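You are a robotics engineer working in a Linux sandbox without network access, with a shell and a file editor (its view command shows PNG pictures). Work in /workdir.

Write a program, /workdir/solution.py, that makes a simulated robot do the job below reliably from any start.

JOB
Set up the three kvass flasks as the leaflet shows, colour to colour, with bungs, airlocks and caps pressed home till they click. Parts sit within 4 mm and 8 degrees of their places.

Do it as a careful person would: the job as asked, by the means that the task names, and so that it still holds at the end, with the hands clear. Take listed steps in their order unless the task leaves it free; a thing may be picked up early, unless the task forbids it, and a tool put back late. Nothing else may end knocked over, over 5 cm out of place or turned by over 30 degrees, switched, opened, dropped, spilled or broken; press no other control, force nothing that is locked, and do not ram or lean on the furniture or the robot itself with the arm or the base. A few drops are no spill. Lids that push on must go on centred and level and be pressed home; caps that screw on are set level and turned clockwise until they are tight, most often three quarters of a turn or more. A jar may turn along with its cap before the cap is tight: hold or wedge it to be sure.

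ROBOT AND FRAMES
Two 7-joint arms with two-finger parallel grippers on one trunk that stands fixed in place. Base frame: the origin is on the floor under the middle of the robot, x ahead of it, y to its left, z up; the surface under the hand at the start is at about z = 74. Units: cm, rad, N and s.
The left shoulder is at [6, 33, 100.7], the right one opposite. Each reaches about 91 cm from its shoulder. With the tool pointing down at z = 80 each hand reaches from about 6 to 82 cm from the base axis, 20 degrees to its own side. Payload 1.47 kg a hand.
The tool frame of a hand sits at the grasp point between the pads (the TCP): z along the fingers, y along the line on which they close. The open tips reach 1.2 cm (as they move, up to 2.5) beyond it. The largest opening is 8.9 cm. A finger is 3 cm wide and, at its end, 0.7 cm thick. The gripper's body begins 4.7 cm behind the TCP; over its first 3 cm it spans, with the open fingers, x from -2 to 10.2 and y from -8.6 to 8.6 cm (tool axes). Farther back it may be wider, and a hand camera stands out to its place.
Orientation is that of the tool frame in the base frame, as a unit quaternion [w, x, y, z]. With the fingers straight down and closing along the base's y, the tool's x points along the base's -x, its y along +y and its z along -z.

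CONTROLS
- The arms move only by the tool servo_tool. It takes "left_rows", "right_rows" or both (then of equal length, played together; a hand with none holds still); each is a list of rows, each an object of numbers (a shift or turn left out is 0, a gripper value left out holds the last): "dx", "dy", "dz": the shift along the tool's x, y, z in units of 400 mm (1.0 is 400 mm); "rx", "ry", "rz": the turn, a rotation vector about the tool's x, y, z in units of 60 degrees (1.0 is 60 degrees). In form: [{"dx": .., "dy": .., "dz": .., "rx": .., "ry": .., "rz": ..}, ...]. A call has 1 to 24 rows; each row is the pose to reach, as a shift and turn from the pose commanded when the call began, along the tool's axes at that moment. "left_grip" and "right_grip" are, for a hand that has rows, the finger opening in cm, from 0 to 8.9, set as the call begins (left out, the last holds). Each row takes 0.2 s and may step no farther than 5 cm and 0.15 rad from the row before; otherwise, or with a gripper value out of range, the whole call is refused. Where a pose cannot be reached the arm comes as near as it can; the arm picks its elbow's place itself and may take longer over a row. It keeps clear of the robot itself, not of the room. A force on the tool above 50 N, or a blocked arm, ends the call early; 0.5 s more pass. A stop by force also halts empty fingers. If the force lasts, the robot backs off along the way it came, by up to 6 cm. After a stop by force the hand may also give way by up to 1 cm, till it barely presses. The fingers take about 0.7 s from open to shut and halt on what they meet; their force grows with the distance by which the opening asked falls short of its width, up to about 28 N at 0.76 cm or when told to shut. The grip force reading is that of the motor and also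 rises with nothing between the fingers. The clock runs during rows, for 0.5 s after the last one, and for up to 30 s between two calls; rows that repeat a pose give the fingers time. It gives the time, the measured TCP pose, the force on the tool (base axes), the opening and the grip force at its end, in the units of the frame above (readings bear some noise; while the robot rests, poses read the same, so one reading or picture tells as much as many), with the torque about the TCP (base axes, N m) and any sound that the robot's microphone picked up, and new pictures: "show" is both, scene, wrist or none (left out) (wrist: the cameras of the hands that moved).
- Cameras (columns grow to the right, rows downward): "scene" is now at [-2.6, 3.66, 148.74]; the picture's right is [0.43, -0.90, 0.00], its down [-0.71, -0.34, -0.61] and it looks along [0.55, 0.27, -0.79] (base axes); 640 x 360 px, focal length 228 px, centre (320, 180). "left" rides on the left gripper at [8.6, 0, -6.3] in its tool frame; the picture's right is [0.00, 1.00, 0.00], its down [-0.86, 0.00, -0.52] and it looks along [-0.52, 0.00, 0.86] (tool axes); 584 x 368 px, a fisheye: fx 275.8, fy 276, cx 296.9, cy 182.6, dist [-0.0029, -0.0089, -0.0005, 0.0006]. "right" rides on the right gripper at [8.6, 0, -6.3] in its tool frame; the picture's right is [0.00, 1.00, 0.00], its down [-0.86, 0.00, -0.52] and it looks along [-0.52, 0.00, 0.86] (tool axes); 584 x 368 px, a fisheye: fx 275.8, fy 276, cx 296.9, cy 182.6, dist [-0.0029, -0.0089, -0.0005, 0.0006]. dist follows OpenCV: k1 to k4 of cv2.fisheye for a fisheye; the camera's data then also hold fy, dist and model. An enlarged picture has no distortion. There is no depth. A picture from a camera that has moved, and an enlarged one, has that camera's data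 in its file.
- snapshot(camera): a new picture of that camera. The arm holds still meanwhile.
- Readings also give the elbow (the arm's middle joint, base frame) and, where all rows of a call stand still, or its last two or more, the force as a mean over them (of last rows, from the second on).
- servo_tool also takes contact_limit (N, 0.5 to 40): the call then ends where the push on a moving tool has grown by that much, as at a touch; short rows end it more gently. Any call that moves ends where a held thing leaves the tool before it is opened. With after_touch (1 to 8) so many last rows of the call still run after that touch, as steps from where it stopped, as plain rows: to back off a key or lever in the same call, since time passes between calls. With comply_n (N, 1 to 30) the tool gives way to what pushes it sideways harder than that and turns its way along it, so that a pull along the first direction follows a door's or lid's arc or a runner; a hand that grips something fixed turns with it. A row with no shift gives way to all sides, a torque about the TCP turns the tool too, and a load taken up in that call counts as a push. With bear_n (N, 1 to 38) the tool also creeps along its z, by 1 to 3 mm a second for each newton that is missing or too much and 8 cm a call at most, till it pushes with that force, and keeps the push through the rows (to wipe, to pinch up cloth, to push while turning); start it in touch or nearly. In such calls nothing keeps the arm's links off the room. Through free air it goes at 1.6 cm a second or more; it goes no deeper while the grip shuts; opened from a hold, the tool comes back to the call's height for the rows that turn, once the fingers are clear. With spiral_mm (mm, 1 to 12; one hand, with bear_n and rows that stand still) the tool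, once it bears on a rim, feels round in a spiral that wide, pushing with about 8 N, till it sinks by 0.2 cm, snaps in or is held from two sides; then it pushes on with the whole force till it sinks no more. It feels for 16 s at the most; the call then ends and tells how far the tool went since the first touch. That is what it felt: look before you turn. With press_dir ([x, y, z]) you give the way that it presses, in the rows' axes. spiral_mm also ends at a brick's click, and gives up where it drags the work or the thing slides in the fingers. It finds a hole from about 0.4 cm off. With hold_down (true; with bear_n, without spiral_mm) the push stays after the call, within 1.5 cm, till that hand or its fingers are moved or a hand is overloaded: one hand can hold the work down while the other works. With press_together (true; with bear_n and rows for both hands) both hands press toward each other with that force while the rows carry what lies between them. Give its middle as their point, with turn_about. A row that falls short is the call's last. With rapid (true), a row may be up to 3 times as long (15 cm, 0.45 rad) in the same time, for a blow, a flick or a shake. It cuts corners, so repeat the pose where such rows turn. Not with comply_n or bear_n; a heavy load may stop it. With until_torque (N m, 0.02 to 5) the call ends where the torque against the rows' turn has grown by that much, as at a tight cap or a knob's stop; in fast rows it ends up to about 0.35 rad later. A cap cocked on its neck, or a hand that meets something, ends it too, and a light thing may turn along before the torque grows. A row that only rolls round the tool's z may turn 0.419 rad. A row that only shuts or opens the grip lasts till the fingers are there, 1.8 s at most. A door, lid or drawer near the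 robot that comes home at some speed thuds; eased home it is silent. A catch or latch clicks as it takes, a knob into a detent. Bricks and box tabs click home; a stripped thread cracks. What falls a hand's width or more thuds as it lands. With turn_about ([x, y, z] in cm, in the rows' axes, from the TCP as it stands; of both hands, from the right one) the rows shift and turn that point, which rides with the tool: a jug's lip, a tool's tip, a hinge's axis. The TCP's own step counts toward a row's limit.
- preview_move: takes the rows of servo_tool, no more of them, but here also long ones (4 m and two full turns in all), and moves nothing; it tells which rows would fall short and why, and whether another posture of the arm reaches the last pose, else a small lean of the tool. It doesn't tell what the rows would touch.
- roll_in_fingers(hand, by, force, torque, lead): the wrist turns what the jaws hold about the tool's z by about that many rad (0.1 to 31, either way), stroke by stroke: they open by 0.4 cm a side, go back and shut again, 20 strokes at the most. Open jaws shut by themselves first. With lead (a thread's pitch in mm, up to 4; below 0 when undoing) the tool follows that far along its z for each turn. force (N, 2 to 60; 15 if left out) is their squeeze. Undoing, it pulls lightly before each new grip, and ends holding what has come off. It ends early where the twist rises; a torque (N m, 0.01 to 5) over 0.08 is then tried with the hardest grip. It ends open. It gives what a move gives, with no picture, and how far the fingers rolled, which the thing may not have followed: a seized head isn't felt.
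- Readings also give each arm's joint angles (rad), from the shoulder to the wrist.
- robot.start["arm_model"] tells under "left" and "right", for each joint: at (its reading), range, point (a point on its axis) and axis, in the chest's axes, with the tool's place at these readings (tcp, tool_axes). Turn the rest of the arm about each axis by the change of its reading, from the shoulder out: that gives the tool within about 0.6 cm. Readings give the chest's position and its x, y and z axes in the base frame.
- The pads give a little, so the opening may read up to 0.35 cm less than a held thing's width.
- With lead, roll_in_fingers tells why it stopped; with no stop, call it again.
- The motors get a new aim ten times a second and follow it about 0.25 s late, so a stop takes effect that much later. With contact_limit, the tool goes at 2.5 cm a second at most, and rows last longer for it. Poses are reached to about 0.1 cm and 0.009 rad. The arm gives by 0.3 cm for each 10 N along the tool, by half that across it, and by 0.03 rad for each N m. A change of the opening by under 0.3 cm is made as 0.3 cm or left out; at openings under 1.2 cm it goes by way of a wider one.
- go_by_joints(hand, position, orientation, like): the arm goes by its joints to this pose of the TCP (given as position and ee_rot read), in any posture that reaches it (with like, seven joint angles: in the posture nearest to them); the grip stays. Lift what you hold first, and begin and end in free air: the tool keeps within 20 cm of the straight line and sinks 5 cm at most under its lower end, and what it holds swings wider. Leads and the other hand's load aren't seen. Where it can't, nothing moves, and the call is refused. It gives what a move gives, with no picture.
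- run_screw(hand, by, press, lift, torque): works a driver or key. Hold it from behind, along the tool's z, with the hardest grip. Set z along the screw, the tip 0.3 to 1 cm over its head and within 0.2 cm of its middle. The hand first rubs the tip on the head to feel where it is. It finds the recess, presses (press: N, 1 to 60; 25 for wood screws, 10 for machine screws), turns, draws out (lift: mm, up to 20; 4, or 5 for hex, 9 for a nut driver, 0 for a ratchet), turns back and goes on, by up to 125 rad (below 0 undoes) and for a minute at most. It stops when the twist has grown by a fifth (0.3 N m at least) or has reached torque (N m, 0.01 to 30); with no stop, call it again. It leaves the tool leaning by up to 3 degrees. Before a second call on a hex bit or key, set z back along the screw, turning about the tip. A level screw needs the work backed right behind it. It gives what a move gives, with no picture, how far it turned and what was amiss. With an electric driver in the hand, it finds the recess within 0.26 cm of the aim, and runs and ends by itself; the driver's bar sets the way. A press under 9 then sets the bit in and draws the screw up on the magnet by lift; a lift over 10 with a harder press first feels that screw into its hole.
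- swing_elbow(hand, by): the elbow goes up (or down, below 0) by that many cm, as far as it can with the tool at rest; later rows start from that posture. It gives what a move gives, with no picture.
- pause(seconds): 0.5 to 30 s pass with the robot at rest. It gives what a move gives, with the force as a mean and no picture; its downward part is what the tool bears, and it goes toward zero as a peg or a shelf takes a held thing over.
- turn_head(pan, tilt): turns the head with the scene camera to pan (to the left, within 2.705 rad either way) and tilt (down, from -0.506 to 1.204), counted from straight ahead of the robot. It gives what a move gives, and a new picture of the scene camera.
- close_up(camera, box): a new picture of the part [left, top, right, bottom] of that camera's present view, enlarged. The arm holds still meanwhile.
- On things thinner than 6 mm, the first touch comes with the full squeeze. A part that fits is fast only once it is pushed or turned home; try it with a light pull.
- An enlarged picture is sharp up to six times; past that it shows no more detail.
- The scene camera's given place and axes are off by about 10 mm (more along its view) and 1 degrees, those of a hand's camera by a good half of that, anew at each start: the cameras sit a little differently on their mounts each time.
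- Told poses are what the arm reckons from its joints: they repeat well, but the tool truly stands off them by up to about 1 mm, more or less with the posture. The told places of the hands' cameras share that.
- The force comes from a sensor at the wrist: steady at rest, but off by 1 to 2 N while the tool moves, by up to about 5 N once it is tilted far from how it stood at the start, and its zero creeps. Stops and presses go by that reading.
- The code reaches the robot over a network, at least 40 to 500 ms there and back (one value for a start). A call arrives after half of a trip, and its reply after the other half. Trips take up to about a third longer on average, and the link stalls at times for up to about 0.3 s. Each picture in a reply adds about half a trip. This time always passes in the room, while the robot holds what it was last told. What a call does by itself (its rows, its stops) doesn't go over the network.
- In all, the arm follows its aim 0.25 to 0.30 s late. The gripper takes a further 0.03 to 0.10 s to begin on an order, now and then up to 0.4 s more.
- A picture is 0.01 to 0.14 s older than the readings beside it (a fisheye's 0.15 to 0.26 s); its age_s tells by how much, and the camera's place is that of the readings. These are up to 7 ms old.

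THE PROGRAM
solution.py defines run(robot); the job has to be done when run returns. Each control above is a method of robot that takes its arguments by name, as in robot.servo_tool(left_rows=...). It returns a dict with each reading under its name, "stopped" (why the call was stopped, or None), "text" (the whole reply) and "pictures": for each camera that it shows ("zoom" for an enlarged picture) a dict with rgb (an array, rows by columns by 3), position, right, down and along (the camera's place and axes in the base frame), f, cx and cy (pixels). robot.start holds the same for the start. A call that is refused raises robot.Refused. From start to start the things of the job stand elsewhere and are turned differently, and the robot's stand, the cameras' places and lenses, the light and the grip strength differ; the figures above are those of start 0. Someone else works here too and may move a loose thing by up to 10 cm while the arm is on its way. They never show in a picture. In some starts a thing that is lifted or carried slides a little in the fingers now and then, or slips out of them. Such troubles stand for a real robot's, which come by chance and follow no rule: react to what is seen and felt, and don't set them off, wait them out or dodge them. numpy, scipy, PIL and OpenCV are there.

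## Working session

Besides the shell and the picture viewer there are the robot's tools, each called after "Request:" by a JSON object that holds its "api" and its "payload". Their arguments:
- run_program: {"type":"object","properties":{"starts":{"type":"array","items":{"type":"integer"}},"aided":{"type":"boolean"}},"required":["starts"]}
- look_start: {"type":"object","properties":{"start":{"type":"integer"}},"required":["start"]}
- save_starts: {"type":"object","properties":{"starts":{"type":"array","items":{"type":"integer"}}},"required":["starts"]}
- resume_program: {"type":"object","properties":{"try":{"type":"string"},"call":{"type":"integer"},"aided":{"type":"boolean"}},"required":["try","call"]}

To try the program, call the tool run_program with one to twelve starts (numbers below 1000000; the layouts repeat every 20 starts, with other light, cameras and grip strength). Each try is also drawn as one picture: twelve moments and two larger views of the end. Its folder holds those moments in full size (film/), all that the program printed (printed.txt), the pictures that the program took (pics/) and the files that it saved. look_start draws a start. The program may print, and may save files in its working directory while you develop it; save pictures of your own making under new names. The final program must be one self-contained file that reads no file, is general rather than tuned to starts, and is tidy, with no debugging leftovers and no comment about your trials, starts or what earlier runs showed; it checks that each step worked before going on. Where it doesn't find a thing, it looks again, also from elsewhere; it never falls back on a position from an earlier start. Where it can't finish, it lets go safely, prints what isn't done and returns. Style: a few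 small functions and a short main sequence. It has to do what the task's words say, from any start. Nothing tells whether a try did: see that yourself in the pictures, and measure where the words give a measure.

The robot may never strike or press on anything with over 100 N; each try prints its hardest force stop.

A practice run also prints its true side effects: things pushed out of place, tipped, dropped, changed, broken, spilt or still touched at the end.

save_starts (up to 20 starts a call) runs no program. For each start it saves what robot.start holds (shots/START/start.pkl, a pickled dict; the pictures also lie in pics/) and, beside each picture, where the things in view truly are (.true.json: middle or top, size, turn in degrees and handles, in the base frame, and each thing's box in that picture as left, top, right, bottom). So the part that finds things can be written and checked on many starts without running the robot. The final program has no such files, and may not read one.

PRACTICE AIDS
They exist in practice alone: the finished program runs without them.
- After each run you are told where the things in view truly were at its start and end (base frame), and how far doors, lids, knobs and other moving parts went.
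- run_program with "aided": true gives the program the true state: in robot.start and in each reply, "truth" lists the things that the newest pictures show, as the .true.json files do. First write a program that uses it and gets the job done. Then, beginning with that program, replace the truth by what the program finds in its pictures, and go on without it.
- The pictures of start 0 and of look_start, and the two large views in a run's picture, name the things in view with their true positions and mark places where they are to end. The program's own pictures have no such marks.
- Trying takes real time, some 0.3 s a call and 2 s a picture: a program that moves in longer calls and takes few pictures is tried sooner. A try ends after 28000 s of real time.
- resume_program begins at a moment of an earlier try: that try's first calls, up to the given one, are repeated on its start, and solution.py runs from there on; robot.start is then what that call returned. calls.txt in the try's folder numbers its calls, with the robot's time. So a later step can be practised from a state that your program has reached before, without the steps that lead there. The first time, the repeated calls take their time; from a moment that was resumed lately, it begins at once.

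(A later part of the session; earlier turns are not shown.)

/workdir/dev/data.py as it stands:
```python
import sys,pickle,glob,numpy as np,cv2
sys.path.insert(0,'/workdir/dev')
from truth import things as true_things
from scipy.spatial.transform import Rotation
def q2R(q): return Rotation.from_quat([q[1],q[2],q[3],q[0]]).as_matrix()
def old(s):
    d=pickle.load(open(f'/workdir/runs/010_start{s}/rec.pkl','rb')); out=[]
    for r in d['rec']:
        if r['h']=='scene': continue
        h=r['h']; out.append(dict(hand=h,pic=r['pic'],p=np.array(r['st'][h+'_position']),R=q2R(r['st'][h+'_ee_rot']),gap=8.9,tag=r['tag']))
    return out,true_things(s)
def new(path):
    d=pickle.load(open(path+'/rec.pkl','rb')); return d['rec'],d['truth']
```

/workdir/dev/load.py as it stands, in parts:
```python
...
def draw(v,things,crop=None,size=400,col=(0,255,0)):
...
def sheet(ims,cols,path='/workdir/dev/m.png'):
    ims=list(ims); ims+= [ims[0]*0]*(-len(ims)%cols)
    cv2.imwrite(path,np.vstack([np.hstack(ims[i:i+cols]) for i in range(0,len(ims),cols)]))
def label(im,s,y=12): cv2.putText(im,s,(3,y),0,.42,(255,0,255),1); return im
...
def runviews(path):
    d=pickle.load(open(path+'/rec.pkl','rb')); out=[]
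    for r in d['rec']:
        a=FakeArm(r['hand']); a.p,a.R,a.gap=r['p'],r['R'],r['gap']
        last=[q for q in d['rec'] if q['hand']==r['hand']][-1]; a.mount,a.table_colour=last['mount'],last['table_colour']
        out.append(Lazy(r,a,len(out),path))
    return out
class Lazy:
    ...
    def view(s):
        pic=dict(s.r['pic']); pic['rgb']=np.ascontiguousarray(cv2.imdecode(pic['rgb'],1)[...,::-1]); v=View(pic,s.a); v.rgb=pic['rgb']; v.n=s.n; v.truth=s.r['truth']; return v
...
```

Request:
{"api": "run_program", "payload": {"starts": [51,52,53,54,55,56,57,58,59,63,67,70]}}

```text
start 51: the program ran to its end; ended at 816 s after 569 calls; force stops 0; side effects: none; picture: runs/029_start51/film.png
truly, at the start (base frame, cm): flask stand middle [51.1, 12.1, 75.4], turned -85.0 degrees; red kvass flask middle [41.1, 42.3, 79.9], turned 143.0 degrees; float bell middle [64.5, 7.0, 75.7], turned 178.0 degrees; yellow kvass flask middle [75.2, 34.8, 79.9], turned -180.0 degrees; float bell middle [61.5, 35.2, 75.7], turned -69.0 degrees; blue kvass flask middle [37.9, 11.6, 79.9], turned 8.0 degrees; float bell middle [66.6, 28.2, 75.7], turned -114.0 degrees; red bung middle [55.0, -26.9, 75.2], turned 50.0 degrees; red airlock middle [73.7, -27.7, 75.8], turned 27.0 degrees; red dust cap middle [50.4, -14.8, 75.2], turned -2.0 degrees; yellow bung middle [35.7, 2.2, 75.2], turned 111.0 degrees; yellow airlock middle [37.5, -11.9, 75.8], turned -151.0 degrees; yellow dust cap middle [35.2, -27.3, 75.2], turned 41.0 degrees; blue bung middle [56.0, -7.9, 75.2], turned -83.0 degrees; blue airlock middle [48.2, -27.9, 75.8], turned -5.0 degrees; blue dust cap middle [38.7, 22.8, 75.2], turned -179.0 degrees
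truly, at the end (base frame, cm): flask stand middle [51.1, 12.1, 75.4], turned -85.0 degrees; red kvass flask middle [50.5, 20.8, 81.2], turned 114.0 degrees; float bell middle [50.5, 21.0, 92.4], turned -168.0 degrees; yellow kvass flask middle [51.1, 11.9, 81.2], turned 60.0 degrees; float bell middle [51.1, 11.9, 92.4], turned -102.0 degrees; blue kvass flask middle [51.9, 3.4, 81.2], turned 8.0 degrees; float bell middle [51.8, 3.5, 92.4], turned -143.0 degrees; red bung middle [50.5, 20.8, 87.1], turned -11.0 degrees; red airlock middle [50.5, 20.8, 89.9], turned -131.0 degrees; red dust cap middle [50.5, 20.8, 93.6], turned 28.0 degrees; yellow bung middle [51.1, 11.9, 87.1], turned 124.0 degrees; yellow airlock middle [51.1, 11.9, 89.9], turned -147.0 degrees; yellow dust cap middle [51.1, 11.9, 93.6], turned 101.0 degrees; blue bung middle [51.9, 3.4, 87.1], turned -53.0 degrees; blue airlock middle [51.9, 3.4, 89.9], turned -139.0 degrees; blue dust cap middle [51.9, 3.4, 93.6], turned 150.0 degrees
The red flask is set up.
The yellow flask is set up.
The blue flask is set up.

start 52: the program ran to its end; ended at 861 s after 589 calls; force stops 0; side effects: none; picture: runs/029_start52/film.png
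truly, at the start (base frame, cm): flask stand middle [57.7, 7.0, 75.4], turned -89.0 degrees; red kvass flask middle [50.2, 32.1, 79.9], turned 151.0 degrees; float bell middle [66.1, 22.7, 75.7], turned -75.0 degrees; yellow kvass flask middle [68.5, 33.3, 79.9], turned -72.0 degrees; float bell middle [69.1, 4.3, 75.7], turned 142.0 degrees; blue kvass flask middle [37.2, 25.9, 79.9], turned 113.0 degrees; float bell middle [50.5, -10.3, 75.7], turned -12.0 degrees; red bung middle [43.0, -21.4, 75.2], turned 81.0 degrees; red airlock middle [68.0, -25.3, 78.4], turned -90.0 degrees; red dust cap middle [44.1, 16.2, 75.2], turned 34.0 degrees; yellow bung middle [41.5, -8.3, 75.2], turned 48.0 degrees; yellow airlock middle [56.8, -16.9, 75.8], turned -144.0 degrees; yellow dust cap middle [41.5, 6.5, 75.2], turned 8.0 degrees; blue bung middle [34.5, -15.0, 75.2], turned -11.0 degrees; blue airlock middle [71.3, -34.7, 75.8], turned -44.0 degrees; blue dust cap middle [56.5, -31.6, 75.2], turned 0.0 degrees
truly, at the end (base frame, cm): flask stand middle [57.8, 7.0, 75.4], turned -89.0 degrees; red kvass flask middle [57.7, 15.7, 81.2], turned 120.0 degrees; float bell middle [57.8, 6.9, 92.4], turned -103.0 degrees; yellow kvass flask middle [57.8, 6.9, 81.2], turned -102.0 degrees; float bell middle [58.1, -1.8, 92.4], turned 123.0 degrees; blue kvass flask middle [58.0, -1.8, 81.2], turned 83.0 degrees; float bell middle [57.7, 15.7, 92.4], turned 4.0 degrees; red bung middle [57.7, 15.7, 87.1], turned 111.0 degrees; red airlock middle [57.7, 15.7, 89.9], turned -29.0 degrees; red dust cap middle [57.7, 15.7, 93.6], turned 34.0 degrees; yellow bung middle [57.8, 6.9, 87.1], turned 78.0 degrees; yellow airlock middle [57.8, 6.9, 89.9], turned -146.0 degrees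; yellow dust cap middle [57.8, 6.9, 93.6], turned 24.0 degrees; blue bung middle [58.0, -1.8, 87.1], turned 4.0 degrees; blue airlock middle [58.0, -1.8, 89.9], turned -139.0 degrees; blue dust cap middle [58.0, -1.8, 93.6], turned 60.0 degrees
The red flask is set up.
The yellow flask is set up.
The blue flask is set up.

start 53: the program ran to its end; ended at 1071 s after 614 calls; force stops 0; side effects: none; picture: runs/029_start53/film.png
truly, at the start (base frame, cm): flask stand middle [55.0, 11.4, 75.4], turned -89.0 degrees; red kvass flask middle [72.2, 41.2, 79.9], turned -5.0 degrees; float bell middle [66.8, 6.6, 75.7], turned 76.0 degrees; yellow kvass flask middle [60.7, 32.7, 79.9], turned -117.0 degrees; float bell middle [52.2, 34.3, 75.7], turned -111.0 degrees; blue kvass flask middle [38.8, 26.0, 79.9], turned 79.0 degrees; float bell middle [46.0, 20.7, 75.7], turned -83.0 degrees; red bung middle [43.4, -5.0, 75.2], turned -139.0 degrees; red airlock middle [75.3, -26.1, 75.8], turned -163.0 degrees; red dust cap middle [39.5, -12.8, 75.2], turned -104.0 degrees; yellow bung middle [67.5, -28.5, 75.2], turned 130.0 degrees; yellow airlock middle [51.4, -16.1, 75.8], turned -130.0 degrees; yellow dust cap middle [60.5, -23.9, 75.2], turned -176.0 degrees; blue bung middle [39.4, 7.6, 75.2], turned -22.0 degrees; blue airlock middle [70.5, -1.9, 75.8], turned 85.0 degrees; blue dust cap middle [66.5, 17.3, 75.2], turned -17.0 degrees
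truly, at the end (base frame, cm): flask stand middle [55.1, 11.4, 75.4], turned -89.0 degrees; red kvass flask middle [55.1, 20.1, 81.2], turned 11.0 degrees; float bell middle [55.3, 2.6, 92.4], turned 29.0 degrees; yellow kvass flask middle [55.2, 11.5, 81.2], turned -147.0 degrees; float bell middle [55.1, 20.0, 92.4], turned -129.0 degrees; blue kvass flask middle [55.3, 2.6, 81.2], turned 64.0 degrees; float bell middle [55.2, 11.4, 92.4], turned -68.0 degrees; red bung middle [55.1, 20.1, 87.1], turned -108.0 degrees; red airlock middle [55.1, 20.1, 89.9], turned -132.0 degrees; red dust cap middle [55.1, 20.1, 93.6], turned -58.0 degrees; yellow bung middle [55.2, 11.5, 87.1], turned -168.0 degrees; yellow airlock middle [55.2, 11.5, 89.9], turned -168.0 degrees; yellow dust cap middle [55.2, 11.5, 93.6], turned -116.0 degrees; blue bung middle [55.3, 2.6, 87.1], turned -6.0 degrees; blue airlock middle [55.3, 2.6, 89.9], turned 153.0 degrees; blue dust cap middle [55.3, 2.6, 93.6], turned -77.0 degrees
The red flask is set up.
The yellow flask is set up.
The blue flask is set up.

start 54: the program ran to its end; ended at 893 s after 553 calls; force stops 0; side effects: none; picture: runs/029_start54/film.png
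truly, at the start (base frame, cm): flask stand middle [47.4, 6.9, 75.4], turned -88.0 degrees; red kvass flask middle [37.1, 34.2, 79.9], turned -35.0 degrees; float bell middle [60.0, 9.6, 75.7], turned 161.0 degrees; yellow kvass flask middle [68.7, 26.2, 79.9], turned 163.0 degrees; float bell middle [47.3, -10.8, 75.7], turned -137.0 degrees; blue kvass flask middle [31.5, 19.8, 79.9], turned 137.0 degrees; float bell middle [50.2, 28.2, 75.7], turned 36.0 degrees; red bung middle [41.8, -33.3, 75.2], turned 29.0 degrees; red airlock middle [41.6, -25.3, 75.8], turned -113.0 degrees; red dust cap middle [30.8, -32.5, 75.2], turned 179.0 degrees; yellow bung middle [27.7, 3.9, 75.2], turned -26.0 degrees; yellow airlock middle [30.7, -4.0, 75.8], turned -95.0 degrees; yellow dust cap middle [60.4, -33.5, 75.2], turned 158.0 degrees; blue bung middle [36.6, -15.5, 75.2], turned 113.0 degrees; blue airlock middle [50.8, -18.4, 75.8], turned -1.0 degrees; blue dust cap middle [49.2, -33.5, 75.2], turned -146.0 degrees
truly, at the end (base frame, cm): flask stand middle [47.4, 7.0, 75.4], turned -88.0 degrees; red kvass flask middle [47.2, 15.8, 81.2], turned -64.0 degrees; float bell middle [47.1, 15.8, 92.4], turned 163.0 degrees; yellow kvass flask middle [47.5, 7.1, 81.2], turned 148.0 degrees; float bell middle [47.9, -1.9, 92.4], turned -165.0 degrees; blue kvass flask middle [47.9, -1.8, 81.2], turned 121.0 degrees; float bell middle [47.4, 7.0, 92.4], turned 32.0 degrees; red bung middle [47.2, 15.8, 87.1], turned 121.0 degrees; red airlock middle [47.2, 15.8, 89.9], turned 178.0 degrees; red dust cap middle [47.2, 15.8, 93.6], turned -106.0 degrees; yellow bung middle [47.5, 7.1, 87.1], turned 2.0 degrees; yellow airlock middle [47.5, 7.1, 89.9], turned -168.0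 degrees; yellow dust cap middle [47.5, 7.1, 93.6], turned -157.0 degrees; blue bung middle [47.9, -1.8, 87.1], turned 127.0 degrees; blue airlock middle [47.9, -1.8, 89.9], turned 155.0 degrees; blue dust cap middle [47.9, -1.8, 93.6], turned -101.0 degrees
The red flask is set up.
The yellow flask is set up.
The blue flask is set up.

start 55: the program ran to its end; ended at 968 s after 606 calls; force stops 0; side effects: none; picture: runs/029_start55/film.png
truly, at the start (base frame, cm): flask stand middle [60.5, 8.0, 75.4], turned -90.0 degrees; red kvass flask middle [56.2, 41.2, 79.9], turned 3.0 degrees; float bell middle [73.0, 9.4, 75.7], turned 43.0 degrees; yellow kvass flask middle [66.8, 32.0, 79.9], turned -143.0 degrees; float bell middle [75.5, 0.1, 75.7], turned -77.0 degrees; blue kvass flask middle [48.3, 31.5, 79.9], turned 171.0 degrees; float bell middle [51.5, 14.7, 75.7], turned -178.0 degrees; red bung middle [57.6, -28.1, 75.2], turned 143.0 degrees; red airlock middle [53.5, -10.1, 75.8], turned -139.0 degrees; red dust cap middle [47.6, 3.5, 75.2], turned -66.0 degrees; yellow bung middle [45.7, -9.0, 75.2], turned 152.0 degrees; yellow airlock middle [61.5, -15.1, 75.8], turned -101.0 degrees; yellow dust cap middle [44.4, 12.0, 75.2], turned -69.0 degrees; blue bung middle [66.5, -28.4, 75.2], turned -48.0 degrees; blue airlock middle [69.7, 1.4, 75.8], turned -57.0 degrees; blue dust cap middle [46.7, -26.7, 75.2], turned 101.0 degrees
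truly, at the end (base frame, cm): flask stand middle [60.6, 8.0, 75.4], turned -90.0 degrees; red kvass flask middle [60.7, 16.8, 81.2], turned -11.0 degrees; yellow kvass flask middle [60.6, 7.9, 81.2], turned -174.0 degrees; float bell middle [60.7, -0.8, 92.4], turned -48.0 degrees; blue kvass flask middle [60.6, -0.7, 81.2], turned 112.0 degrees; float bell middle [60.7, 16.7, 92.4], turned -162.0 degrees; red bung middle [60.7, 16.8, 87.1], turned 84.0 degrees; red airlock middle [60.7, 16.8, 89.9], turned -166.0 degrees; red dust cap middle [60.7, 16.8, 93.6], turned -36.0 degrees; yellow bung middle [60.6, 7.9, 87.1], turned 168.0 degrees; yellow airlock middle [60.6, 7.9, 89.9], turned -146.0 degrees; yellow dust cap middle [60.6, 7.9, 93.6], turned -83.0 degrees; blue bung middle [60.6, -0.7, 87.1], turned -2.0 degrees; blue airlock middle [60.6, -0.7, 89.9], turned 152.0 degrees; blue dust cap middle [60.6, -0.7, 93.6], turned 131.0 degrees
The red flask is set up.
The yellow flask is set up.
The blue flask is set up.

start 56: the program ran to its end; ended at 790 s after 554 calls; force stops 0; side effects: none; picture: runs/029_start56/film.png
truly, at the start (base frame, cm): flask stand middle [45.6, 8.6, 75.4], turned -91.0 degrees; red kvass flask middle [46.2, 33.5, 79.9], turned 120.0 degrees; float bell middle [33.8, 4.9, 75.7], turned -126.0 degrees; yellow kvass flask middle [57.7, 31.8, 79.9], turned 171.0 degrees; float bell middle [55.5, 6.6, 75.7], turned 32.0 degrees; blue kvass flask middle [31.3, 13.3, 79.9], turned 157.0 degrees; float bell middle [32.8, -11.6, 75.7], turned 161.0 degrees; red bung middle [28.0, 2.9, 75.2], turned 33.0 degrees; red airlock middle [40.6, -29.8, 75.8], turned -80.0 degrees; red dust cap middle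 [30.0, -25.1, 75.2], turned -82.0 degrees; yellow bung middle [50.0, -26.4, 75.2], turned 126.0 degrees; yellow airlock middle [43.1, -16.1, 75.8], turned -129.0 degrees; yellow dust cap middle [34.2, -3.8, 75.2], turned -6.0 degrees; blue bung middle [51.4, -16.3, 75.2], turned -119.0 degrees; blue airlock middle [65.0, -30.2, 75.8], turned -12.0 degrees; blue dust cap middle [31.1, -17.9, 75.2], turned -14.0 degrees
truly, at the end (base frame, cm): flask stand middle [45.6, 8.6, 75.4], turned -91.0 degrees; red kvass flask middle [45.9, 17.3, 81.2], turned 90.0 degrees; float bell middle [45.8, 8.7, 92.4], turned -111.0 degrees; yellow kvass flask middle [45.8, 8.7, 81.2], turned 143.0 degrees; float bell middle [45.4, -0.2, 92.4], turned -58.0 degrees; blue kvass flask middle [45.5, -0.1, 81.2], turned 159.0 degrees; float bell middle [45.9, 17.4, 92.4], turned -167.0 degrees; red bung middle [45.9, 17.3, 87.1], turned 62.0 degrees; red airlock middle [45.9, 17.3, 89.9], turned -60.0 degrees; red dust cap middle [45.9, 17.3, 93.6], turned -37.0 degrees; yellow bung middle [45.8, 8.7, 87.1], turned 157.0 degrees; yellow airlock middle [45.8, 8.7, 89.9], turned 153.0 degrees; yellow dust cap middle [45.8, 8.7, 93.6], turned 24.0 degrees; blue bung middle [45.5, -0.1, 87.1], turned -134.0 degrees; blue airlock middle [45.5, -0.1, 89.9], turned 153.0 degrees; blue dust cap middle [45.5, -0.1, 93.6], turned 16.0 degrees
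The red flask is set up.
The yellow flask is set up.
The blue flask is set up.

start 57: the program ran to its end; ended at 2150 s after 1058 calls; force stops 0; side effects: kv bung blue on the floor; picture: runs/029_start57/film.png
truly, at the start (base frame, cm): flask stand middle [55.5, 3.0, 75.4], turned -90.0 degrees; red kvass flask middle [43.7, 36.8, 79.9], turned -6.0 degrees; float bell middle [67.4, 28.8, 75.7], turned -79.0 degrees; yellow kvass flask middle [67.3, 14.7, 79.9], turned -14.0 degrees; float bell middle [41.0, -3.4, 75.7], turned -179.0 degrees; blue kvass flask middle [39.7, 20.3, 79.9], turned 107.0 degrees; float bell middle [54.7, 23.9, 75.7], turned -167.0 degrees; red bung middle [48.5, -21.9, 75.2], turned -35.0 degrees; red airlock middle [48.6, -32.7, 75.8], turned -20.0 degrees; red dust cap middle [44.2, 9.7, 75.2], turned 22.0 degrees; yellow bung middle [39.7, -11.5, 75.2], turned 38.0 degrees; yellow airlock middle [67.2, 4.0, 75.8], turned -64.0 degrees; yellow dust cap middle [57.3, -33.6, 75.2], turned -161.0 degrees; blue bung middle [59.3, -25.7, 75.2], turned 39.0 degrees; blue airlock middle [66.8, -5.3, 75.8], turned 42.0 degrees; blue dust cap middle [55.9, -18.3, 75.2], turned 106.0 degrees
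truly, at the end (base frame, cm): flask stand middle [55.5, 3.0, 75.4], turned -90.0 degrees; red kvass flask middle [55.6, 11.8, 81.2], turned -35.0 degrees; float bell middle [55.6, 3.1, 92.4], turned -96.0 degrees; yellow kvass flask middle [55.6, 3.1, 81.2], turned -32.0 degrees; float bell middle [41.0, -3.4, 75.7], turned -179.0 degrees; blue kvass flask middle [55.5, -5.8, 81.2], turned 91.0 degrees; float bell middle [55.5, 11.9, 92.4], turned 178.0 degrees; red bung middle [55.6, 11.8, 87.1], turned 26.0 degrees; red airlock middle [55.6, 11.8, 89.9], turned 179.0 degrees; red dust cap middle [55.6, 11.8, 93.6], turned 23.0 degrees; yellow bung middle [55.6, 3.1, 87.1], turned 67.0 degrees; yellow airlock middle [55.6, 3.1, 89.9], turned 153.0 degrees; yellow dust cap middle [55.6, 3.1, 93.6], turned 73.0 degrees; blue bung middle [100.9, 48.2, 1.9], turned 13.0 degrees; blue airlock middle [66.8, -5.3, 75.8], turned 42.0 degrees; blue dust cap middle [55.9, -18.3, 75.2], turned 106.0 degrees
The yellow flask: it is gone from between the fingers.
The blue bung: it slipped out of the fingers.
The blue bung: it slipped out of the fingers.
The blue bung is nowhere to be seen.
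The blue bung is nowhere to be seen.
The yellow cap: it slipped out of the fingers.
The blue bung is nowhere to be seen.
The blue bung is nowhere to be seen.
The red flask is set up.
The yellow flask is set up.
Not done for blue: bung, airlock, bell, cap.

start 58: the program ran to its end; ended at 810 s after 567 calls; force stops 0; side effects: none; picture: runs/029_start58/film.png
truly, at the start (base frame, cm): flask stand middle [56.6, 16.7, 75.4], turned -88.0 degrees; red kvass flask middle [60.6, 46.9, 79.9], turned 117.0 degrees; float bell middle [38.7, 8.4, 75.7], turned -22.0 degrees; yellow kvass flask middle [68.9, 37.0, 79.9], turned 177.0 degrees; float bell middle [60.1, 36.2, 75.7], turned 4.0 degrees; blue kvass flask middle [44.3, 40.1, 79.9], turned 85.0 degrees; float bell middle [54.0, 39.1, 75.7], turned -128.0 degrees; red bung middle [69.6, -19.3, 75.2], turned 65.0 degrees; red airlock middle [57.8, -8.9, 75.8], turned 12.0 degrees; red dust cap middle [45.3, 3.6, 75.2], turned 141.0 degrees; yellow bung middle [45.8, 19.5, 75.2], turned 39.0 degrees; yellow airlock middle [50.1, -16.7, 75.8], turned -29.0 degrees; yellow dust cap middle [38.8, -8.7, 75.2], turned 178.0 degrees; blue bung middle [61.9, -18.9, 75.2], turned 85.0 degrees; blue airlock middle [68.5, 13.7, 75.8], turned 131.0 degrees; blue dust cap middle [41.6, -18.6, 75.2], turned -102.0 degrees
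truly, at the end (base frame, cm): flask stand middle [56.6, 16.7, 75.4], turned -88.0 degrees; red kvass flask middle [56.4, 25.5, 81.2], turned 86.0 degrees; float bell middle [56.4, 25.4, 92.4], turned 5.0 degrees; yellow kvass flask middle [56.7, 16.8, 81.2], turned 147.0 degrees; float bell middle [56.8, 7.8, 92.4], turned -58.0 degrees; blue kvass flask middle [56.9, 7.9, 81.2], turned 55.0 degrees; float bell middle [56.7, 16.7, 92.4], turned -157.0 degrees; red bung middle [56.4, 25.5, 87.1], turned 20.0 degrees; red airlock middle [56.4, 25.5, 89.9], turned -105.0 degrees; red dust cap middle [56.4, 25.5, 93.6], turned 171.0 degrees; yellow bung middle [56.7, 16.8, 87.1], turned 40.0 degrees; yellow airlock middle [56.7, 16.8, 89.9], turned 168.0 degrees; yellow dust cap middle [56.7, 16.8, 93.6], turned -152.0 degrees; blue bung middle [56.9, 7.9, 87.1], turned 144.0 degrees; blue airlock middle [56.9, 7.9, 89.9], turned -136.0 degrees; blue dust cap middle [56.9, 7.9, 93.6], turned -72.0 degrees
The red flask is set up.
The yellow flask is set up.
The blue flask is set up.

start 59: the program ran to its end; ended at 1058 s after 619 calls; force stops 0; side effects: none; picture: runs/029_start59/film.png
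truly, at the start (base frame, cm): flask stand middle [60.5, 8.0, 75.4], turned -90.0 degrees; red kvass flask middle [48.2, 24.5, 79.9], turned -62.0 degrees; float bell middle [69.1, 26.9, 75.7], turned 117.0 degrees; yellow kvass flask middle [65.9, 37.3, 79.9], turned 120.0 degrees; float bell middle [72.1, 20.3, 75.7], turned 15.0 degrees; blue kvass flask middle [42.4, 7.8, 79.9], turned 19.0 degrees; float bell middle [62.2, -9.2, 75.7], turned -18.0 degrees; red bung middle [79.5, -26.9, 75.2], turned -79.0 degrees; red airlock middle [50.9, 1.4, 75.8], turned 114.0 degrees; red dust cap middle [58.7, -15.8, 75.2], turned 121.0 degrees; yellow bung middle [50.6, 13.4, 75.2], turned -84.0 degrees; yellow airlock middle [73.6, 3.9, 75.8], turned 148.0 degrees; yellow dust cap middle [50.9, -20.7, 75.2], turned 165.0 degrees; blue bung middle [46.7, -8.1, 75.2], turned -156.0 degrees; blue airlock middle [61.4, -27.5, 75.8], turned -121.0 degrees; blue dust cap middle [42.7, -28.3, 75.2], turned 152.0 degrees
truly, at the end (base frame, cm): flask stand middle [60.5, 8.0, 75.4], turned -90.0 degrees; red kvass flask middle [60.5, 16.8, 81.2], turned -63.0 degrees; float bell middle [60.5, 16.7, 92.4], turned 90.0 degrees; yellow kvass flask middle [60.6, 8.0, 81.2], turned 90.0 degrees; float bell middle [60.7, 7.9, 92.4], turned -17.0 degrees; blue kvass flask middle [60.7, -0.8, 81.2], turned 5.0 degrees; float bell middle [60.6, -0.8, 92.4], turned 0.0 degrees; red bung middle [60.5, 16.8, 87.1], turned -64.0 degrees; red airlock middle [60.5, 16.8, 89.9], turned -149.0 degrees; red dust cap middle [60.5, 16.8, 93.6], turned 61.0 degrees; yellow bung middle [60.6, 8.0, 87.1], turned -69.0 degrees; yellow airlock middle [60.6, 8.0, 89.9], turned 165.0 degrees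; yellow dust cap middle [60.6, 8.0, 93.6], turned -135.0 degrees; blue bung middle [60.7, -0.8, 87.1], turned 175.0 degrees; blue airlock middle [60.7, -0.8, 89.9], turned -169.0 degrees; blue dust cap middle [60.7, -0.8, 93.6], turned -177.0 degrees
The red flask: it is gone from between the fingers.
The red flask is set up.
The yellow flask is set up.
The blue flask is set up.

start 63: the program ran to its end; ended at 893 s after 572 calls; force stops 0; side effects: none; picture: runs/029_start63/film.png
truly, at the start (base frame, cm): flask stand middle [58.1, 10.5, 75.4], turned -85.0 degrees; red kvass flask middle [58.4, 32.4, 79.9], turned -128.0 degrees; float bell middle [43.0, 22.3, 75.7], turned 51.0 degrees; yellow kvass flask middle [73.1, 22.5, 79.9], turned 80.0 degrees; float bell middle [72.1, 36.8, 75.7], turned 167.0 degrees; blue kvass flask middle [47.0, 34.4, 79.9], turned -44.0 degrees; float bell middle [68.8, 12.3, 75.7], turned -6.0 degrees; red bung middle [41.8, -19.4, 75.2], turned 141.0 degrees; red airlock middle [50.0, -14.8, 75.8], turned -110.0 degrees; red dust cap middle [49.4, -22.7, 75.2], turned 33.0 degrees; yellow bung middle [65.6, -13.9, 75.2], turned -81.0 degrees; yellow airlock middle [57.4, -26.1, 75.8], turned -3.0 degrees; yellow dust cap middle [46.9, 1.2, 75.2], turned 151.0 degrees; blue bung middle [42.1, -12.3, 75.2], turned -176.0 degrees; blue airlock middle [58.3, -11.8, 75.8], turned -35.0 degrees; blue dust cap middle [71.4, 2.2, 75.2], turned 106.0 degrees
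truly, at the end (base frame, cm): flask stand middle [58.2, 10.5, 75.4], turned -85.0 degrees; red kvass flask middle [57.6, 19.3, 81.2], turned -144.0 degrees; float bell middle [57.5, 19.3, 92.4], turned 47.0 degrees; yellow kvass flask middle [58.3, 10.4, 81.2], turned 97.0 degrees; float bell middle [58.2, 10.3, 92.4], turned 148.0 degrees; blue kvass flask middle [59.1, 1.7, 81.2], turned -73.0 degrees; float bell middle [59.1, 1.6, 92.4], turned -22.0 degrees; red bung middle [57.6, 19.3, 87.1], turned -174.0 degrees; red airlock middle [57.6, 19.3, 89.9], turned 168.0 degrees; red dust cap middle [57.6, 19.3, 93.6], turned 108.0 degrees; yellow bung middle [58.3, 10.4, 87.1], turned -139.0 degrees; yellow airlock middle [58.3, 10.4, 89.9], turned -123.0 degrees; yellow dust cap middle [58.3, 10.4, 93.6], turned 167.0 degrees; blue bung middle [59.1, 1.7, 87.1], turned -147.0 degrees; blue airlock middle [59.1, 1.7, 89.9], turned -135.0 degrees; blue dust cap middle [59.1, 1.7, 93.6], turned 136.0 degrees
The yellow cap: it is gone from between the fingers.
The red flask is set up.
The yellow flask is set up.
The blue flask is set up.

start 67: the program ran to its end; ended at 850 s after 559 calls; force stops 0; side effects: none; picture: runs/029_start67/film.png
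truly, at the start (base frame, cm): flask stand middle [50.8, 7.0, 75.4], turned -86.0 degrees; red kvass flask middle [50.8, 29.4, 79.9], turned 118.0 degrees; float bell middle [46.8, -11.4, 75.7], turned 42.0 degrees; yellow kvass flask middle [62.3, 28.1, 79.9], turned -169.0 degrees; float bell middle [55.6, -10.6, 75.7], turned -38.0 degrees; blue kvass flask middle [40.0, 33.8, 79.9], turned 72.0 degrees; float bell middle [34.7, 9.7, 75.7], turned 178.0 degrees; red bung middle [39.6, -22.3, 75.2], turned 153.0 degrees; red airlock middle [29.8, -12.1, 75.8], turned -174.0 degrees; red dust cap middle [39.6, -9.2, 75.2], turned 1.0 degrees; yellow bung middle [64.0, -27.3, 75.2], turned -13.0 degrees; yellow airlock middle [39.5, 22.4, 75.8], turned 153.0 degrees; yellow dust cap middle [32.5, -25.8, 75.2], turned -33.0 degrees; blue bung middle [61.6, 3.2, 75.2], turned 119.0 degrees; blue airlock middle [48.1, -25.3, 75.8], turned -82.0 degrees; blue dust cap middle [36.8, -15.3, 75.2], turned 3.0 degrees
truly, at the end (base frame, cm): flask stand middle [50.8, 7.0, 75.4], turned -86.0 degrees; red kvass flask middle [50.3, 15.9, 81.2], turned 103.0 degrees; float bell middle [50.9, 7.0, 92.4], turned 58.0 degrees; yellow kvass flask middle [50.9, 7.1, 81.2], turned 177.0 degrees; float bell middle [51.4, -1.7, 92.4], turned -68.0 degrees; blue kvass flask middle [51.5, -1.6, 81.2], turned 26.0 degrees; float bell middle [50.3, 15.9, 92.4], turned -166.0 degrees; red bung middle [50.3, 15.9, 87.1], turned -179.0 degrees; red airlock middle [50.3, 15.9, 89.9], turned 177.0 degrees; red dust cap middle [50.3, 15.9, 93.6], turned 31.0 degrees; yellow bung middle [50.9, 7.1, 87.1], turned 17.0 degrees; yellow airlock middle [50.9, 7.1, 89.9], turned -168.0 degrees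; yellow dust cap middle [50.9, 7.1, 93.6], turned 13.0 degrees; blue bung middle [51.5, -1.6, 87.1], turned 58.0 degrees; blue airlock middle [51.5, -1.6, 89.9], turned 132.0 degrees; blue dust cap middle [51.5, -1.6, 93.6], turned 17.0 degrees
The red flask is set up.
The yellow flask is set up.
The blue flask is set up.

start 70: the program ran to its end; ended at 858 s after 564 calls; force stops 0; side effects: none; picture: runs/029_start70/film.png
truly, at the start (base frame, cm): flask stand middle [63.1, 11.5, 75.4], turned -92.0 degrees; red kvass flask middle [46.4, 23.3, 79.9], turned 80.0 degrees; float bell middle [72.6, 10.5, 75.7], turned 122.0 degrees; yellow kvass flask middle [67.9, 35.1, 79.9], turned 162.0 degrees; float bell middle [64.4, -9.6, 75.7], turned -145.0 degrees; blue kvass flask middle [50.8, 39.7, 79.9], turned 12.0 degrees; float bell middle [74.6, 17.6, 75.7], turned -21.0 degrees; red bung middle [61.1, -15.4, 75.2], turned 118.0 degrees; red airlock middle [70.1, -23.9, 75.8], turned 39.0 degrees; red dust cap middle [51.0, 2.3, 75.2], turned 168.0 degrees; yellow bung middle [43.6, 1.9, 75.2], turned 122.0 degrees; yellow airlock middle [49.8, 11.6, 75.8], turned -112.0 degrees; yellow dust cap middle [85.9, -21.0, 75.2], turned 54.0 degrees; blue bung middle [52.3, -4.8, 75.2], turned -33.0 degrees; blue airlock middle [50.3, -21.6, 75.8], turned -75.0 degrees; blue dust cap middle [49.8, -13.4, 75.2], turned 20.0 degrees
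truly, at the end (base frame, cm): flask stand middle [63.2, 11.5, 75.4], turned -92.0 degrees; red kvass flask middle [63.5, 20.2, 81.2], turned 79.0 degrees; float bell middle [63.1, 2.5, 92.4], turned 137.0 degrees; yellow kvass flask middle [63.2, 11.4, 81.2], turned 132.0 degrees; float bell middle [63.1, 11.3, 92.4], turned -104.0 degrees; blue kvass flask middle [63.0, 2.6, 81.2], turned -48.0 degrees; float bell middle [63.4, 20.2, 92.4], turned -65.0 degrees; red bung middle [63.5, 20.2, 87.1], turned 178.0 degrees; red airlock middle [63.5, 20.2, 89.9], turned -179.0 degrees; red dust cap middle [63.5, 20.2, 93.6], turned -163.0 degrees; yellow bung middle [63.2, 11.4, 87.1], turned 139.0 degrees; yellow airlock middle [63.2, 11.4, 89.9], turned 177.0 degrees; yellow dust cap middle [63.2, 11.4, 93.6], turned 97.0 degrees; blue bung middle [63.0, 2.6, 87.1], turned 73.0 degrees; blue airlock middle [63.0, 2.6, 89.9], turned -147.0 degrees; blue dust cap middle [63.0, 2.6, 93.6], turned 65.0 degrees
The red flask is set up.
The yellow flask is set up.
The blue flask is set up.
```

```bash
cd /workdir && grep -n "blue bung" runs/029_start57/log.txt | cut -c1-200 | head -14; echo; awk '$1>355 && $1<520' runs/029_start57/log.txt | cut -c1-230 | head -60
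```

```text
17:       blue bung [ 59.24 -25.69  75.22] tilt 0.0 tr 0.62
21: 117.9 choose None white bell [41.01 -3.38 75.72] [0. 0. 1.] 0.94; yellow airlock [67.16  4.01 75.82] [0.82 0.57 0.  ] 0.66; red cap [44.25  9.73 75.22] [0. 0. 1.] 0.76; blue airlock [66.85 -5.34 7
108: 461.8 choose == blue bung right grasp [ 59.24 -25.69  77.82] y-60 p0 put [55.39 -5.82 89.72] y-45 p0 price 0.5 
109: 469.5    v48 look_again: blue bung [ 59.28 -25.65  75.22] tilt 0.0 tr 0.83 moved [0.04 0.04 0.  ]
111: 478.2    v49 pick: blue bung [ 59.27 -25.64  75.22] tilt 0.0 tr 0.91 moved [-0.01  0.02  0.  ]
116: 502.0 choose == blue bung right grasp [ 62.55 -29.45  76.81] y-135 p-55 put [ 38.64 -11.64  76.95] y-60 p35 price 5.1 DETOUR
117: 532.8    v52 look_again: blue bung [ 63.3  -28.75  75.22] tilt 180.0 tr 0.90 moved [ 0.02 -0.03  0.  ]
119: 541.6    v53 pick: blue bung [ 63.27 -28.74  75.22] tilt 180.0 tr 0.93 moved [-0.03  0.    0.  ]
122: 558.1 measure_held v54 blue bung [ 39.43 -12.95  80.87] tilt 90.1 tr 0.98 slid [ 0.04 -0.02  0.01] 0deg gap 3.18
125: 566.7 choose == blue bung right grasp [ 40.56 -14.97  77.07] y-60 p-55 put [54.58 -5.01 89.36] y-45 p35 price 1.5 
126: 576.0    v55 look_again: blue bung [ 39.53 -13.01  75.92] tilt 90.0 tr 0.67 moved [0.09 0.02 0.  ]
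128: 584.9    v56 pick: blue bung [ 39.55 -13.    75.92] tilt 90.0 tr 0.93 moved [0.02 0.01 0.  ]

 359.1    l {'contact_limit': 4} [54.92 11.32 89.88] F [0.5, 0.2, 0.3] gap 3.71 elbz 127.89 ["stopped in row 8 (left hand): touch; the commanded pose now lies on the row's line, as far along as the tool got"]
 359.1 insert 
 364.4    v41 put_in_place: red bung [55.41 11.78 87.12] tilt 0.0 tr 0.92 moved [ 0.02 -0.04  0.01]
 364.4 put_in_place 
 370.6    l {'left_grip': 0.0} [55.46 11.81 93.76] F [0.4, 0.2, -0.2] gap 0.0 elbz 127.8 []
 373.6    l {'contact_limit': 4} [55.46 11.77 90.84] F [0.4, 0.1, 1.0] gap 0.0 elbz 127.38 ["stopped in row 10 (left hand): touch; the commanded pose now lies on the row's line, as far along as the tool got"]
 375.4    l {'bear_n': 12} [55.54 11.71 90.81] F [-2.4, 2.0, 12.0] gap 0.0 elbz 127.38 []
 377.2    l {'bear_n': 20} [55.61 11.69 90.83] F [-4.5, 3.1, 20.7] gap 0.0 elbz 127.38 []
 379.2    l {'bear_n': 27} [55.67 11.67 90.76] F [-6.5, 3.5, 26.8] gap 0.0 elbz 127.31 ['heard: snap']
 381.0    l {'bear_n': 1.5} [55.49 11.75 90.73] F [1.7, 0.3, 2.2] gap 0.0 elbz 127.41 []
 381.0 press_home True
 384.9 press_with_tips 
 384.9 choose == yellow bung left grasp [ 39.68 -11.5   77.82] y15 p0 put [55.38  3.01 89.72] y45 p0 price 0.0 
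 392.0    v42 look_again: yellow bung [ 39.58 -11.52  75.22] tilt 0.0 tr 0.52 moved [-0.1  -0.02  0.  ]
 398.7    l {'contact_limit': 6} [ 39.61 -11.59  77.84] F [0.3, 0.2, 0.1] gap 4.97 elbz 122.91 []
 400.3    v43 pick: yellow bung [ 39.53 -11.55  75.22] tilt 0.0 tr 0.82 moved [-0.05 -0.03  0.  ]
 405.2    l {'left_grip': 0.0} [ 39.62 -11.59  77.89] F [0.7, 0.1, 1.3] gap 3.25 elbz 122.91 []
 406.8 pick 
 412.4 measure_held v44 yellow bung [55.47  3.14 93.68] tilt 0.2 tr 0.90 slid [-0.14 -0.04  0.14] 0deg gap 3.25
 415.0    v45 measure_stack: yellow flask [55.5   3.04 81.05] tilt 0.0 tr 0.64 moved [ 0.12  0.04 -0.17]
 419.2 measure_held v46 yellow bung [55.45  3.02 89.35] tilt 0.2 tr 0.91 slid [ 0.04  0.04 -0.07] 0deg gap 3.74
 424.4    l {'contact_limit': 4} [55.51  2.99 89.89] F [0.3, 0.4, 0.6] gap 3.74 elbz 125.29 ["stopped in row 8 (left hand): touch; the commanded pose now lies on the row's line, as far along as the tool got"]
 424.4 insert 
 431.2    v47 put_in_place: yellow bung [55.54  3.04 87.09] tilt 0.0 tr 0.97 moved [ 0.08  0.03 -0.03]
 431.2 put_in_place 
 436.6    l {'left_grip': 0.0} [55.49  2.98 93.78] F [0.5, 0.1, 0.0] gap 0.0 elbz 125.79 []
 439.6    l {'contact_limit': 4} [55.55  2.99 90.85] F [0.4, 0.1, 0.8] gap 0.0 elbz 125.4 ["stopped in row 10 (left hand): touch; the commanded pose now lies on the row's line, as far along as the tool got"]
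 441.4    l {'bear_n': 12} [55.62  2.94 90.82] F [-2.9, 1.9, 12.4] gap 0.0 elbz 125.29 []
 443.2    l {'bear_n': 20} [55.73  2.87 90.83] F [-4.7, 3.2, 20.9] gap 0.0 elbz 125.29 []
 445.0    l {'bear_n': 27} [55.75  2.87 90.76] F [-6.2, 3.9, 26.1] gap 0.0 elbz 125.29 ['heard: snap']
 446.9    l {'bear_n': 1.5} [55.55  2.99 90.71] F [0.4, 0.3, 2.4] gap 0.0 elbz 125.29 []
 446.9 press_home True
 450.7 press_with_tips 
 461.8 choose == blue bung right grasp [ 59.24 -25.69  77.82] y-60 p0 put [55.39 -5.82 89.72] y-45 p0 price 0.5 
 469.5    v48 look_again: blue bung [ 59.28 -25.65  75.22] tilt 0.0 tr 0.83 moved [0.04 0.04 0.  ]
 476.6    r {'contact_limit': 6} [ 59.36 -25.55  77.83] F [-0.3, 0.3, 0.4] gap 5.0 elbz 123.81 []
 478.2    v49 pick: blue bung [ 59.27 -25.64  75.22] tilt 0.0 tr 0.91 moved [-0.01  0.02  0.  ]
 483.2    r {'right_grip': 0.0} [ 59.39 -25.6   77.91] F [0.1, 0.2, 1.9] gap 3.25 elbz 123.9 []
 484.9    r {} [ 59.33 -25.6   81.89] F [-0.3, 0.0, 0.3] gap 0.0 elbz 125.29 ['stopped in row 3 (right hand): the held thing left the tool']
 484.9 pick 
 502.0 recover 
 502.0 choose == blue bung right grasp [ 62.55 -29.45  76.81] y-135 p-55 put [ 38.64 -11.64  76.95] y-60 p35 price 5.1 DETOUR
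```

```bash
cd /workdir && grep "bell" runs/029_start55/log.txt | grep "put_in_place\|choose ==" | cut -c1-200; ls runs/029_start55/film; cd dev; cat > k8.py <<'EOF'
from load import *
ims=[]
for l in runviews('/workdir/runs/029_start55'):
    for w,i,o,ways in l.fits:
        if (w=='put_in_place' and o.kind in('bell','cap')) or (w=='measure_stack' and l.r['clock']>800 and o.colour=='yellow'):
            v=l.view(); ims.append(label(draw(v,[],size=330),f"v{l.n} {w} {o} y={o.foot[1]:.1f}"))
sheet(ims,4)
EOF
python3 k8.py
```

```text
 684.5 choose == white bell left grasp [51.49 14.85 78.26] y45 p0 put [60.75 16.9  94.96] y60 p0 price 0.5 
 725.5    v75 put_in_place: white bell [60.65 16.86 92.26] tilt 0.0 tr 0.97 moved [ 0.02  0.02 -0.1 ]
 725.5 choose == white bell left grasp [72.46  9.48 78.2 ] y180 p-15 put [60.45  8.28 94.9 ] y90 p-15 price 1.2 
 768.3    v81 put_in_place: white bell [60.56  7.8  92.43] tilt 0.0 tr 0.97 moved [-0.05 -0.07  0.07]
 775.0 choose == white bell right grasp [74.99 -0.65 78.01] y-120 p-30 put [60.7  -1.63 94.71] y-90 p-30 price 2.6 
 817.9    v87 put_in_place: white bell [60.75 -0.73 92.53] tilt 0.0 tr 1.00 moved [ 0.09 -0.04  0.16]
00_0s.png
01_38s.png
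02_64s.png
03_102s.png
04_179s.png
05_248s.png
06_310s.png
07_433s.png
08_597s.png
09_774s.png
10_858s.png
11_968s.png
```

View /workdir/dev/m.png

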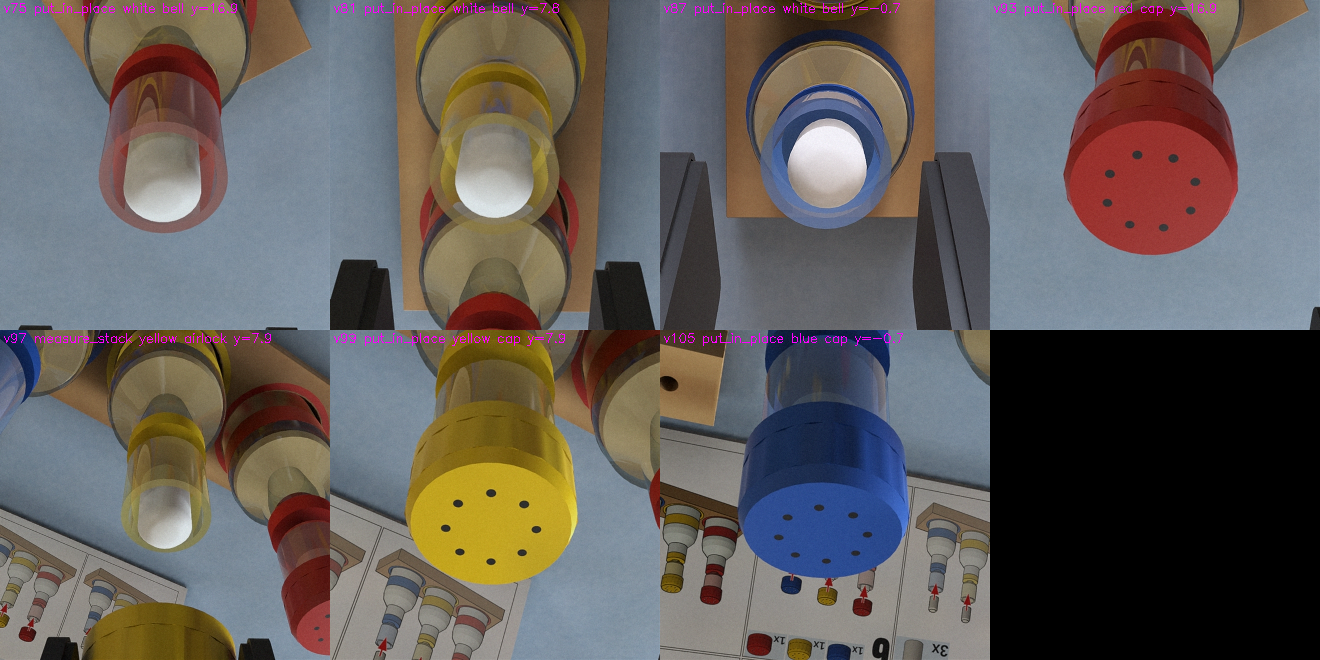

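```bash
cd /workdir && awk '$1>565 && $1<680' runs/029_start57/log.txt | cut -c1-230 | head -20; echo; grep -B4 "left the tool" runs/0{15,16,20,27,28,29}_*/log.txt | grep "left the tool\|grip': 0.0" | cut -c6-170; grep -n "cap" runs/029_start57/log.txt | grep "choose ==" | cut -c1-200
```

```text
 566.7 lay_down 
 566.7 choose == blue bung right grasp [ 40.56 -14.97  77.07] y-60 p-55 put [54.58 -5.01 89.36] y-45 p35 price 1.5 
 576.0    v55 look_again: blue bung [ 39.53 -13.01  75.92] tilt 90.0 tr 0.67 moved [0.09 0.02 0.  ]
 583.2    r {'contact_limit': 6} [ 40.71 -14.95  77.13] F [0.3, 0.5, 0.5] gap 5.0 elbz 119.79 []
 584.9    v56 pick: blue bung [ 39.55 -13.    75.92] tilt 90.0 tr 0.93 moved [0.02 0.01 0.  ]
 589.9    r {'right_grip': 0.0} [ 40.71 -14.97  77.15] F [0.5, 0.3, 1.1] gap 3.15 elbz 120.1 []
 591.6 pick 
 594.8    r {} [ 43.69 -12.74  96.13] F [0.3, 0.4, 0.4] gap 0.0 elbz 129.61 ['heard: thud, thud', 'stopped in row 8 (right hand): the held thing left the tool']
 594.8 insert TROUBLE it slipped out of the fingers
 594.8 put_in_place TROUBLE it slipped out of the fingers
 610.3 recover 

016_start16/log.txt- 214.7    l {'left_grip': 0.0} [31.2  13.34 86.37] F [-0.2, 0.7, 0.7] gap 3.76 elbz 129.99 []
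016_start16/log.txt: 216.1    l {} [31.21 13.28 90.35] F [0.2, 0.0, -0.5] gap 0.0 elbz 129.39 ['stopped in row 3 (left hand): the held thing left the tool']
016_start17/log.txt- 126.0    l {'left_grip': 0.0} [43.69 36.79 86.4 ] F [0.2, 0.0, 0.3] gap 3.76 elbz 130.41 []
016_start17/log.txt: 127.4    l {} [43.68 36.72 90.39] F [-0.5, -0.2, 0.0] gap 0.0 elbz 130.41 ['stopped in row 3 (left hand): the held thing left the tool']
016_start17/log.txt- 281.6    l {'left_grip': 0.0} [39.7  20.27 86.36] F [-0.7, 0.7, 0.8] gap 3.8 elbz 130.39 []
016_start17/log.txt: 283.0    l {} [39.7  20.25 90.42] F [-0.4, 0.3, 0.3] gap 0.0 elbz 130.21 ['stopped in row 3 (left hand): the held thing left the tool']
016_start18/log.txt- 126.2    l {'left_grip': 0.0} [60.61 46.81 86.41] F [0.0, 0.3, 0.4] gap 3.81 elbz 125.08 []
016_start18/log.txt: 127.5    l {} [60.66 46.9  90.42] F [-0.2, -0.1, 0.6] gap 0.0 elbz 125.99 ['stopped in row 3 (left hand): the held thing left the tool']
016_start18/log.txt- 176.3    l {'left_grip': 0.0} [59.31 46.79 86.37] F [-0.3, 0.0, 0.4] gap 3.81 elbz 125.7 []
016_start18/log.txt: 179.0    l {} [58.5  41.27 94.73] F [-0.2, -0.5, 0.1] gap 0.0 elbz 128.09 ['stopped in row 4 (left hand): the held thing left the tool']
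016_start9/log.txt- 403.3    r {'right_grip': 0.0} [ 61.   -37.67  77.89] F [0.8, -0.4, 1.4] gap 3.25 elbz 123.3 []
016_start9/log.txt: 404.8    r {} [ 60.96 -37.67  81.9 ] F [0.4, -0.4, 0.0] gap 0.0 elbz 124.79 ['stopped in row 3 (right hand): the held thing left the tool']
020_start17/log.txt- 366.4    r {'right_grip': 0.0} [ 59.32 -25.64  77.93] F [-0.6, 0.4, 0.4] gap 3.36 elbz 123.91 []
020_start17/log.txt: 367.7    r {} [ 59.28 -25.67  81.86] F [-0.5, 0.2, -0.3] gap 0.0 elbz 125.31 ['stopped in row 3 (right hand): the held thing left the tool']
027_start29/log.txt- 817.3    l {'left_grip': 0.0} [ 48.04 -23.68  76.98] F [0.1, -0.5, -0.9] gap 4.28 elbz 114.4 []
027_start29/log.txt: 820.4    l {} [ 48.01 -23.76  97.24] F [0.8, -0.7, -0.1] gap 0.0 elbz 120.11 ['stopped in row 5 (left hand): the held thing left the tool']
027_start30/log.txt- 126.7    l {'left_grip': 0.0} [46.23 23.24 86.34] F [0.1, -0.1, 1.0] gap 3.72 elbz 130.21 []
027_start30/log.txt: 129.9    l {} [55.03 21.75 94.75] F [0.5, -0.1, 0.2] gap 0.0 elbz 129.1 ['stopped in row 5 (left hand): the held thing left the tool']
027_start31/log.txt- 787.8    l {'left_grip': 0.0} [ 34.97 -27.21  76.93] F [0.1, -0.1, 0.0] gap 4.2 elbz 114.4 []
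027_start31/log.txt: 792.1    l {} [ 41.43 -11.22 102.46] F [-0.2, -0.6, -0.2] gap 0.0 elbz 126.9 ['heard: thud', 'stopped in row 11 (left hand): the held thing left
028_start43/log.txt- 120.3    l {'left_grip': 0.0} [58.29 32.25 86.17] F [0.5, -0.3, 0.2] gap 3.76 elbz 127.2 []
028_start43/log.txt: 122.7    l {} [58.01 28.05 94.61] F [0.0, -0.5, 0.2] gap 0.0 elbz 128.4 ['stopped in row 4 (left hand): the held thing left the tool']
028_start47/log.txt- 119.9    l {'left_grip': 0.0} [50.8  29.25 86.16] F [-0.1, 0.2, 0.2] gap 3.8 elbz 129.5 []
028_start47/log.txt: 122.7    l {} [50.45 21.28 94.55] F [-0.5, 0.1, 0.0] gap 0.0 elbz 130.03 ['stopped in row 5 (left hand): the held thing left the tool']
029_start57/log.txt- 483.2    r {'right_grip': 0.0} [ 59.39 -25.6   77.91] F [0.1, 0.2, 1.9] gap 3.25 elbz 123.9 []
029_start57/log.txt: 484.9    r {} [ 59.33 -25.6   81.89] F [-0.3, 0.0, 0.3] gap 0.0 elbz 125.29 ['stopped in row 3 (right hand): the held thing left the tool']
029_start57/log.txt- 589.9    r {'right_grip': 0.0} [ 40.71 -14.97  77.15] F [0.5, 0.3, 1.1] gap 3.15 elbz 120.1 []
029_start57/log.txt: 594.8    r {} [ 43.69 -12.74  96.13] F [0.3, 0.4, 0.4] gap 0.0 elbz 129.61 ['heard: thud, thud', 'stopped in row 8 (right hand): the held thing 
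029_start57/log.txt-1529.3    r {'right_grip': 0.0} [ 57.29 -33.29  76.91] F [-0.7, -0.3, 0.4] gap 4.27 elbz 125.01 []
029_start57/log.txt:1534.2    r {} [ 56.89 -26.55 102.48] F [-1.1, -0.1, 0.1] gap 0.0 elbz 129.53 ['heard: thud', 'stopped in row 9 (right hand): the held thing left
215:1442.3 choose == red cap left grasp [44.25  9.73 76.97] y45 p0 put [55.49 11.74 95.37] y45 p0 price 0.0 
233:1506.4 choose == yellow cap right grasp [ 57.25 -33.43  76.96] y-75 p8 put [55.31  3.06 95.36] y0 p8 price 1.0 
243:1550.5 choose == yellow cap right grasp [ 56.25 -36.71  76.78] y-75 p-55 put [ 40.08 -12.24  77.43] y-30 p35 price 4.5 DETOUR
252:1618.9 choose == yellow cap right grasp [ 42.71 -13.76  77.05] y-30 p-55 put [54.75  3.5  95.09] y-30 p35 price 1.4 
```

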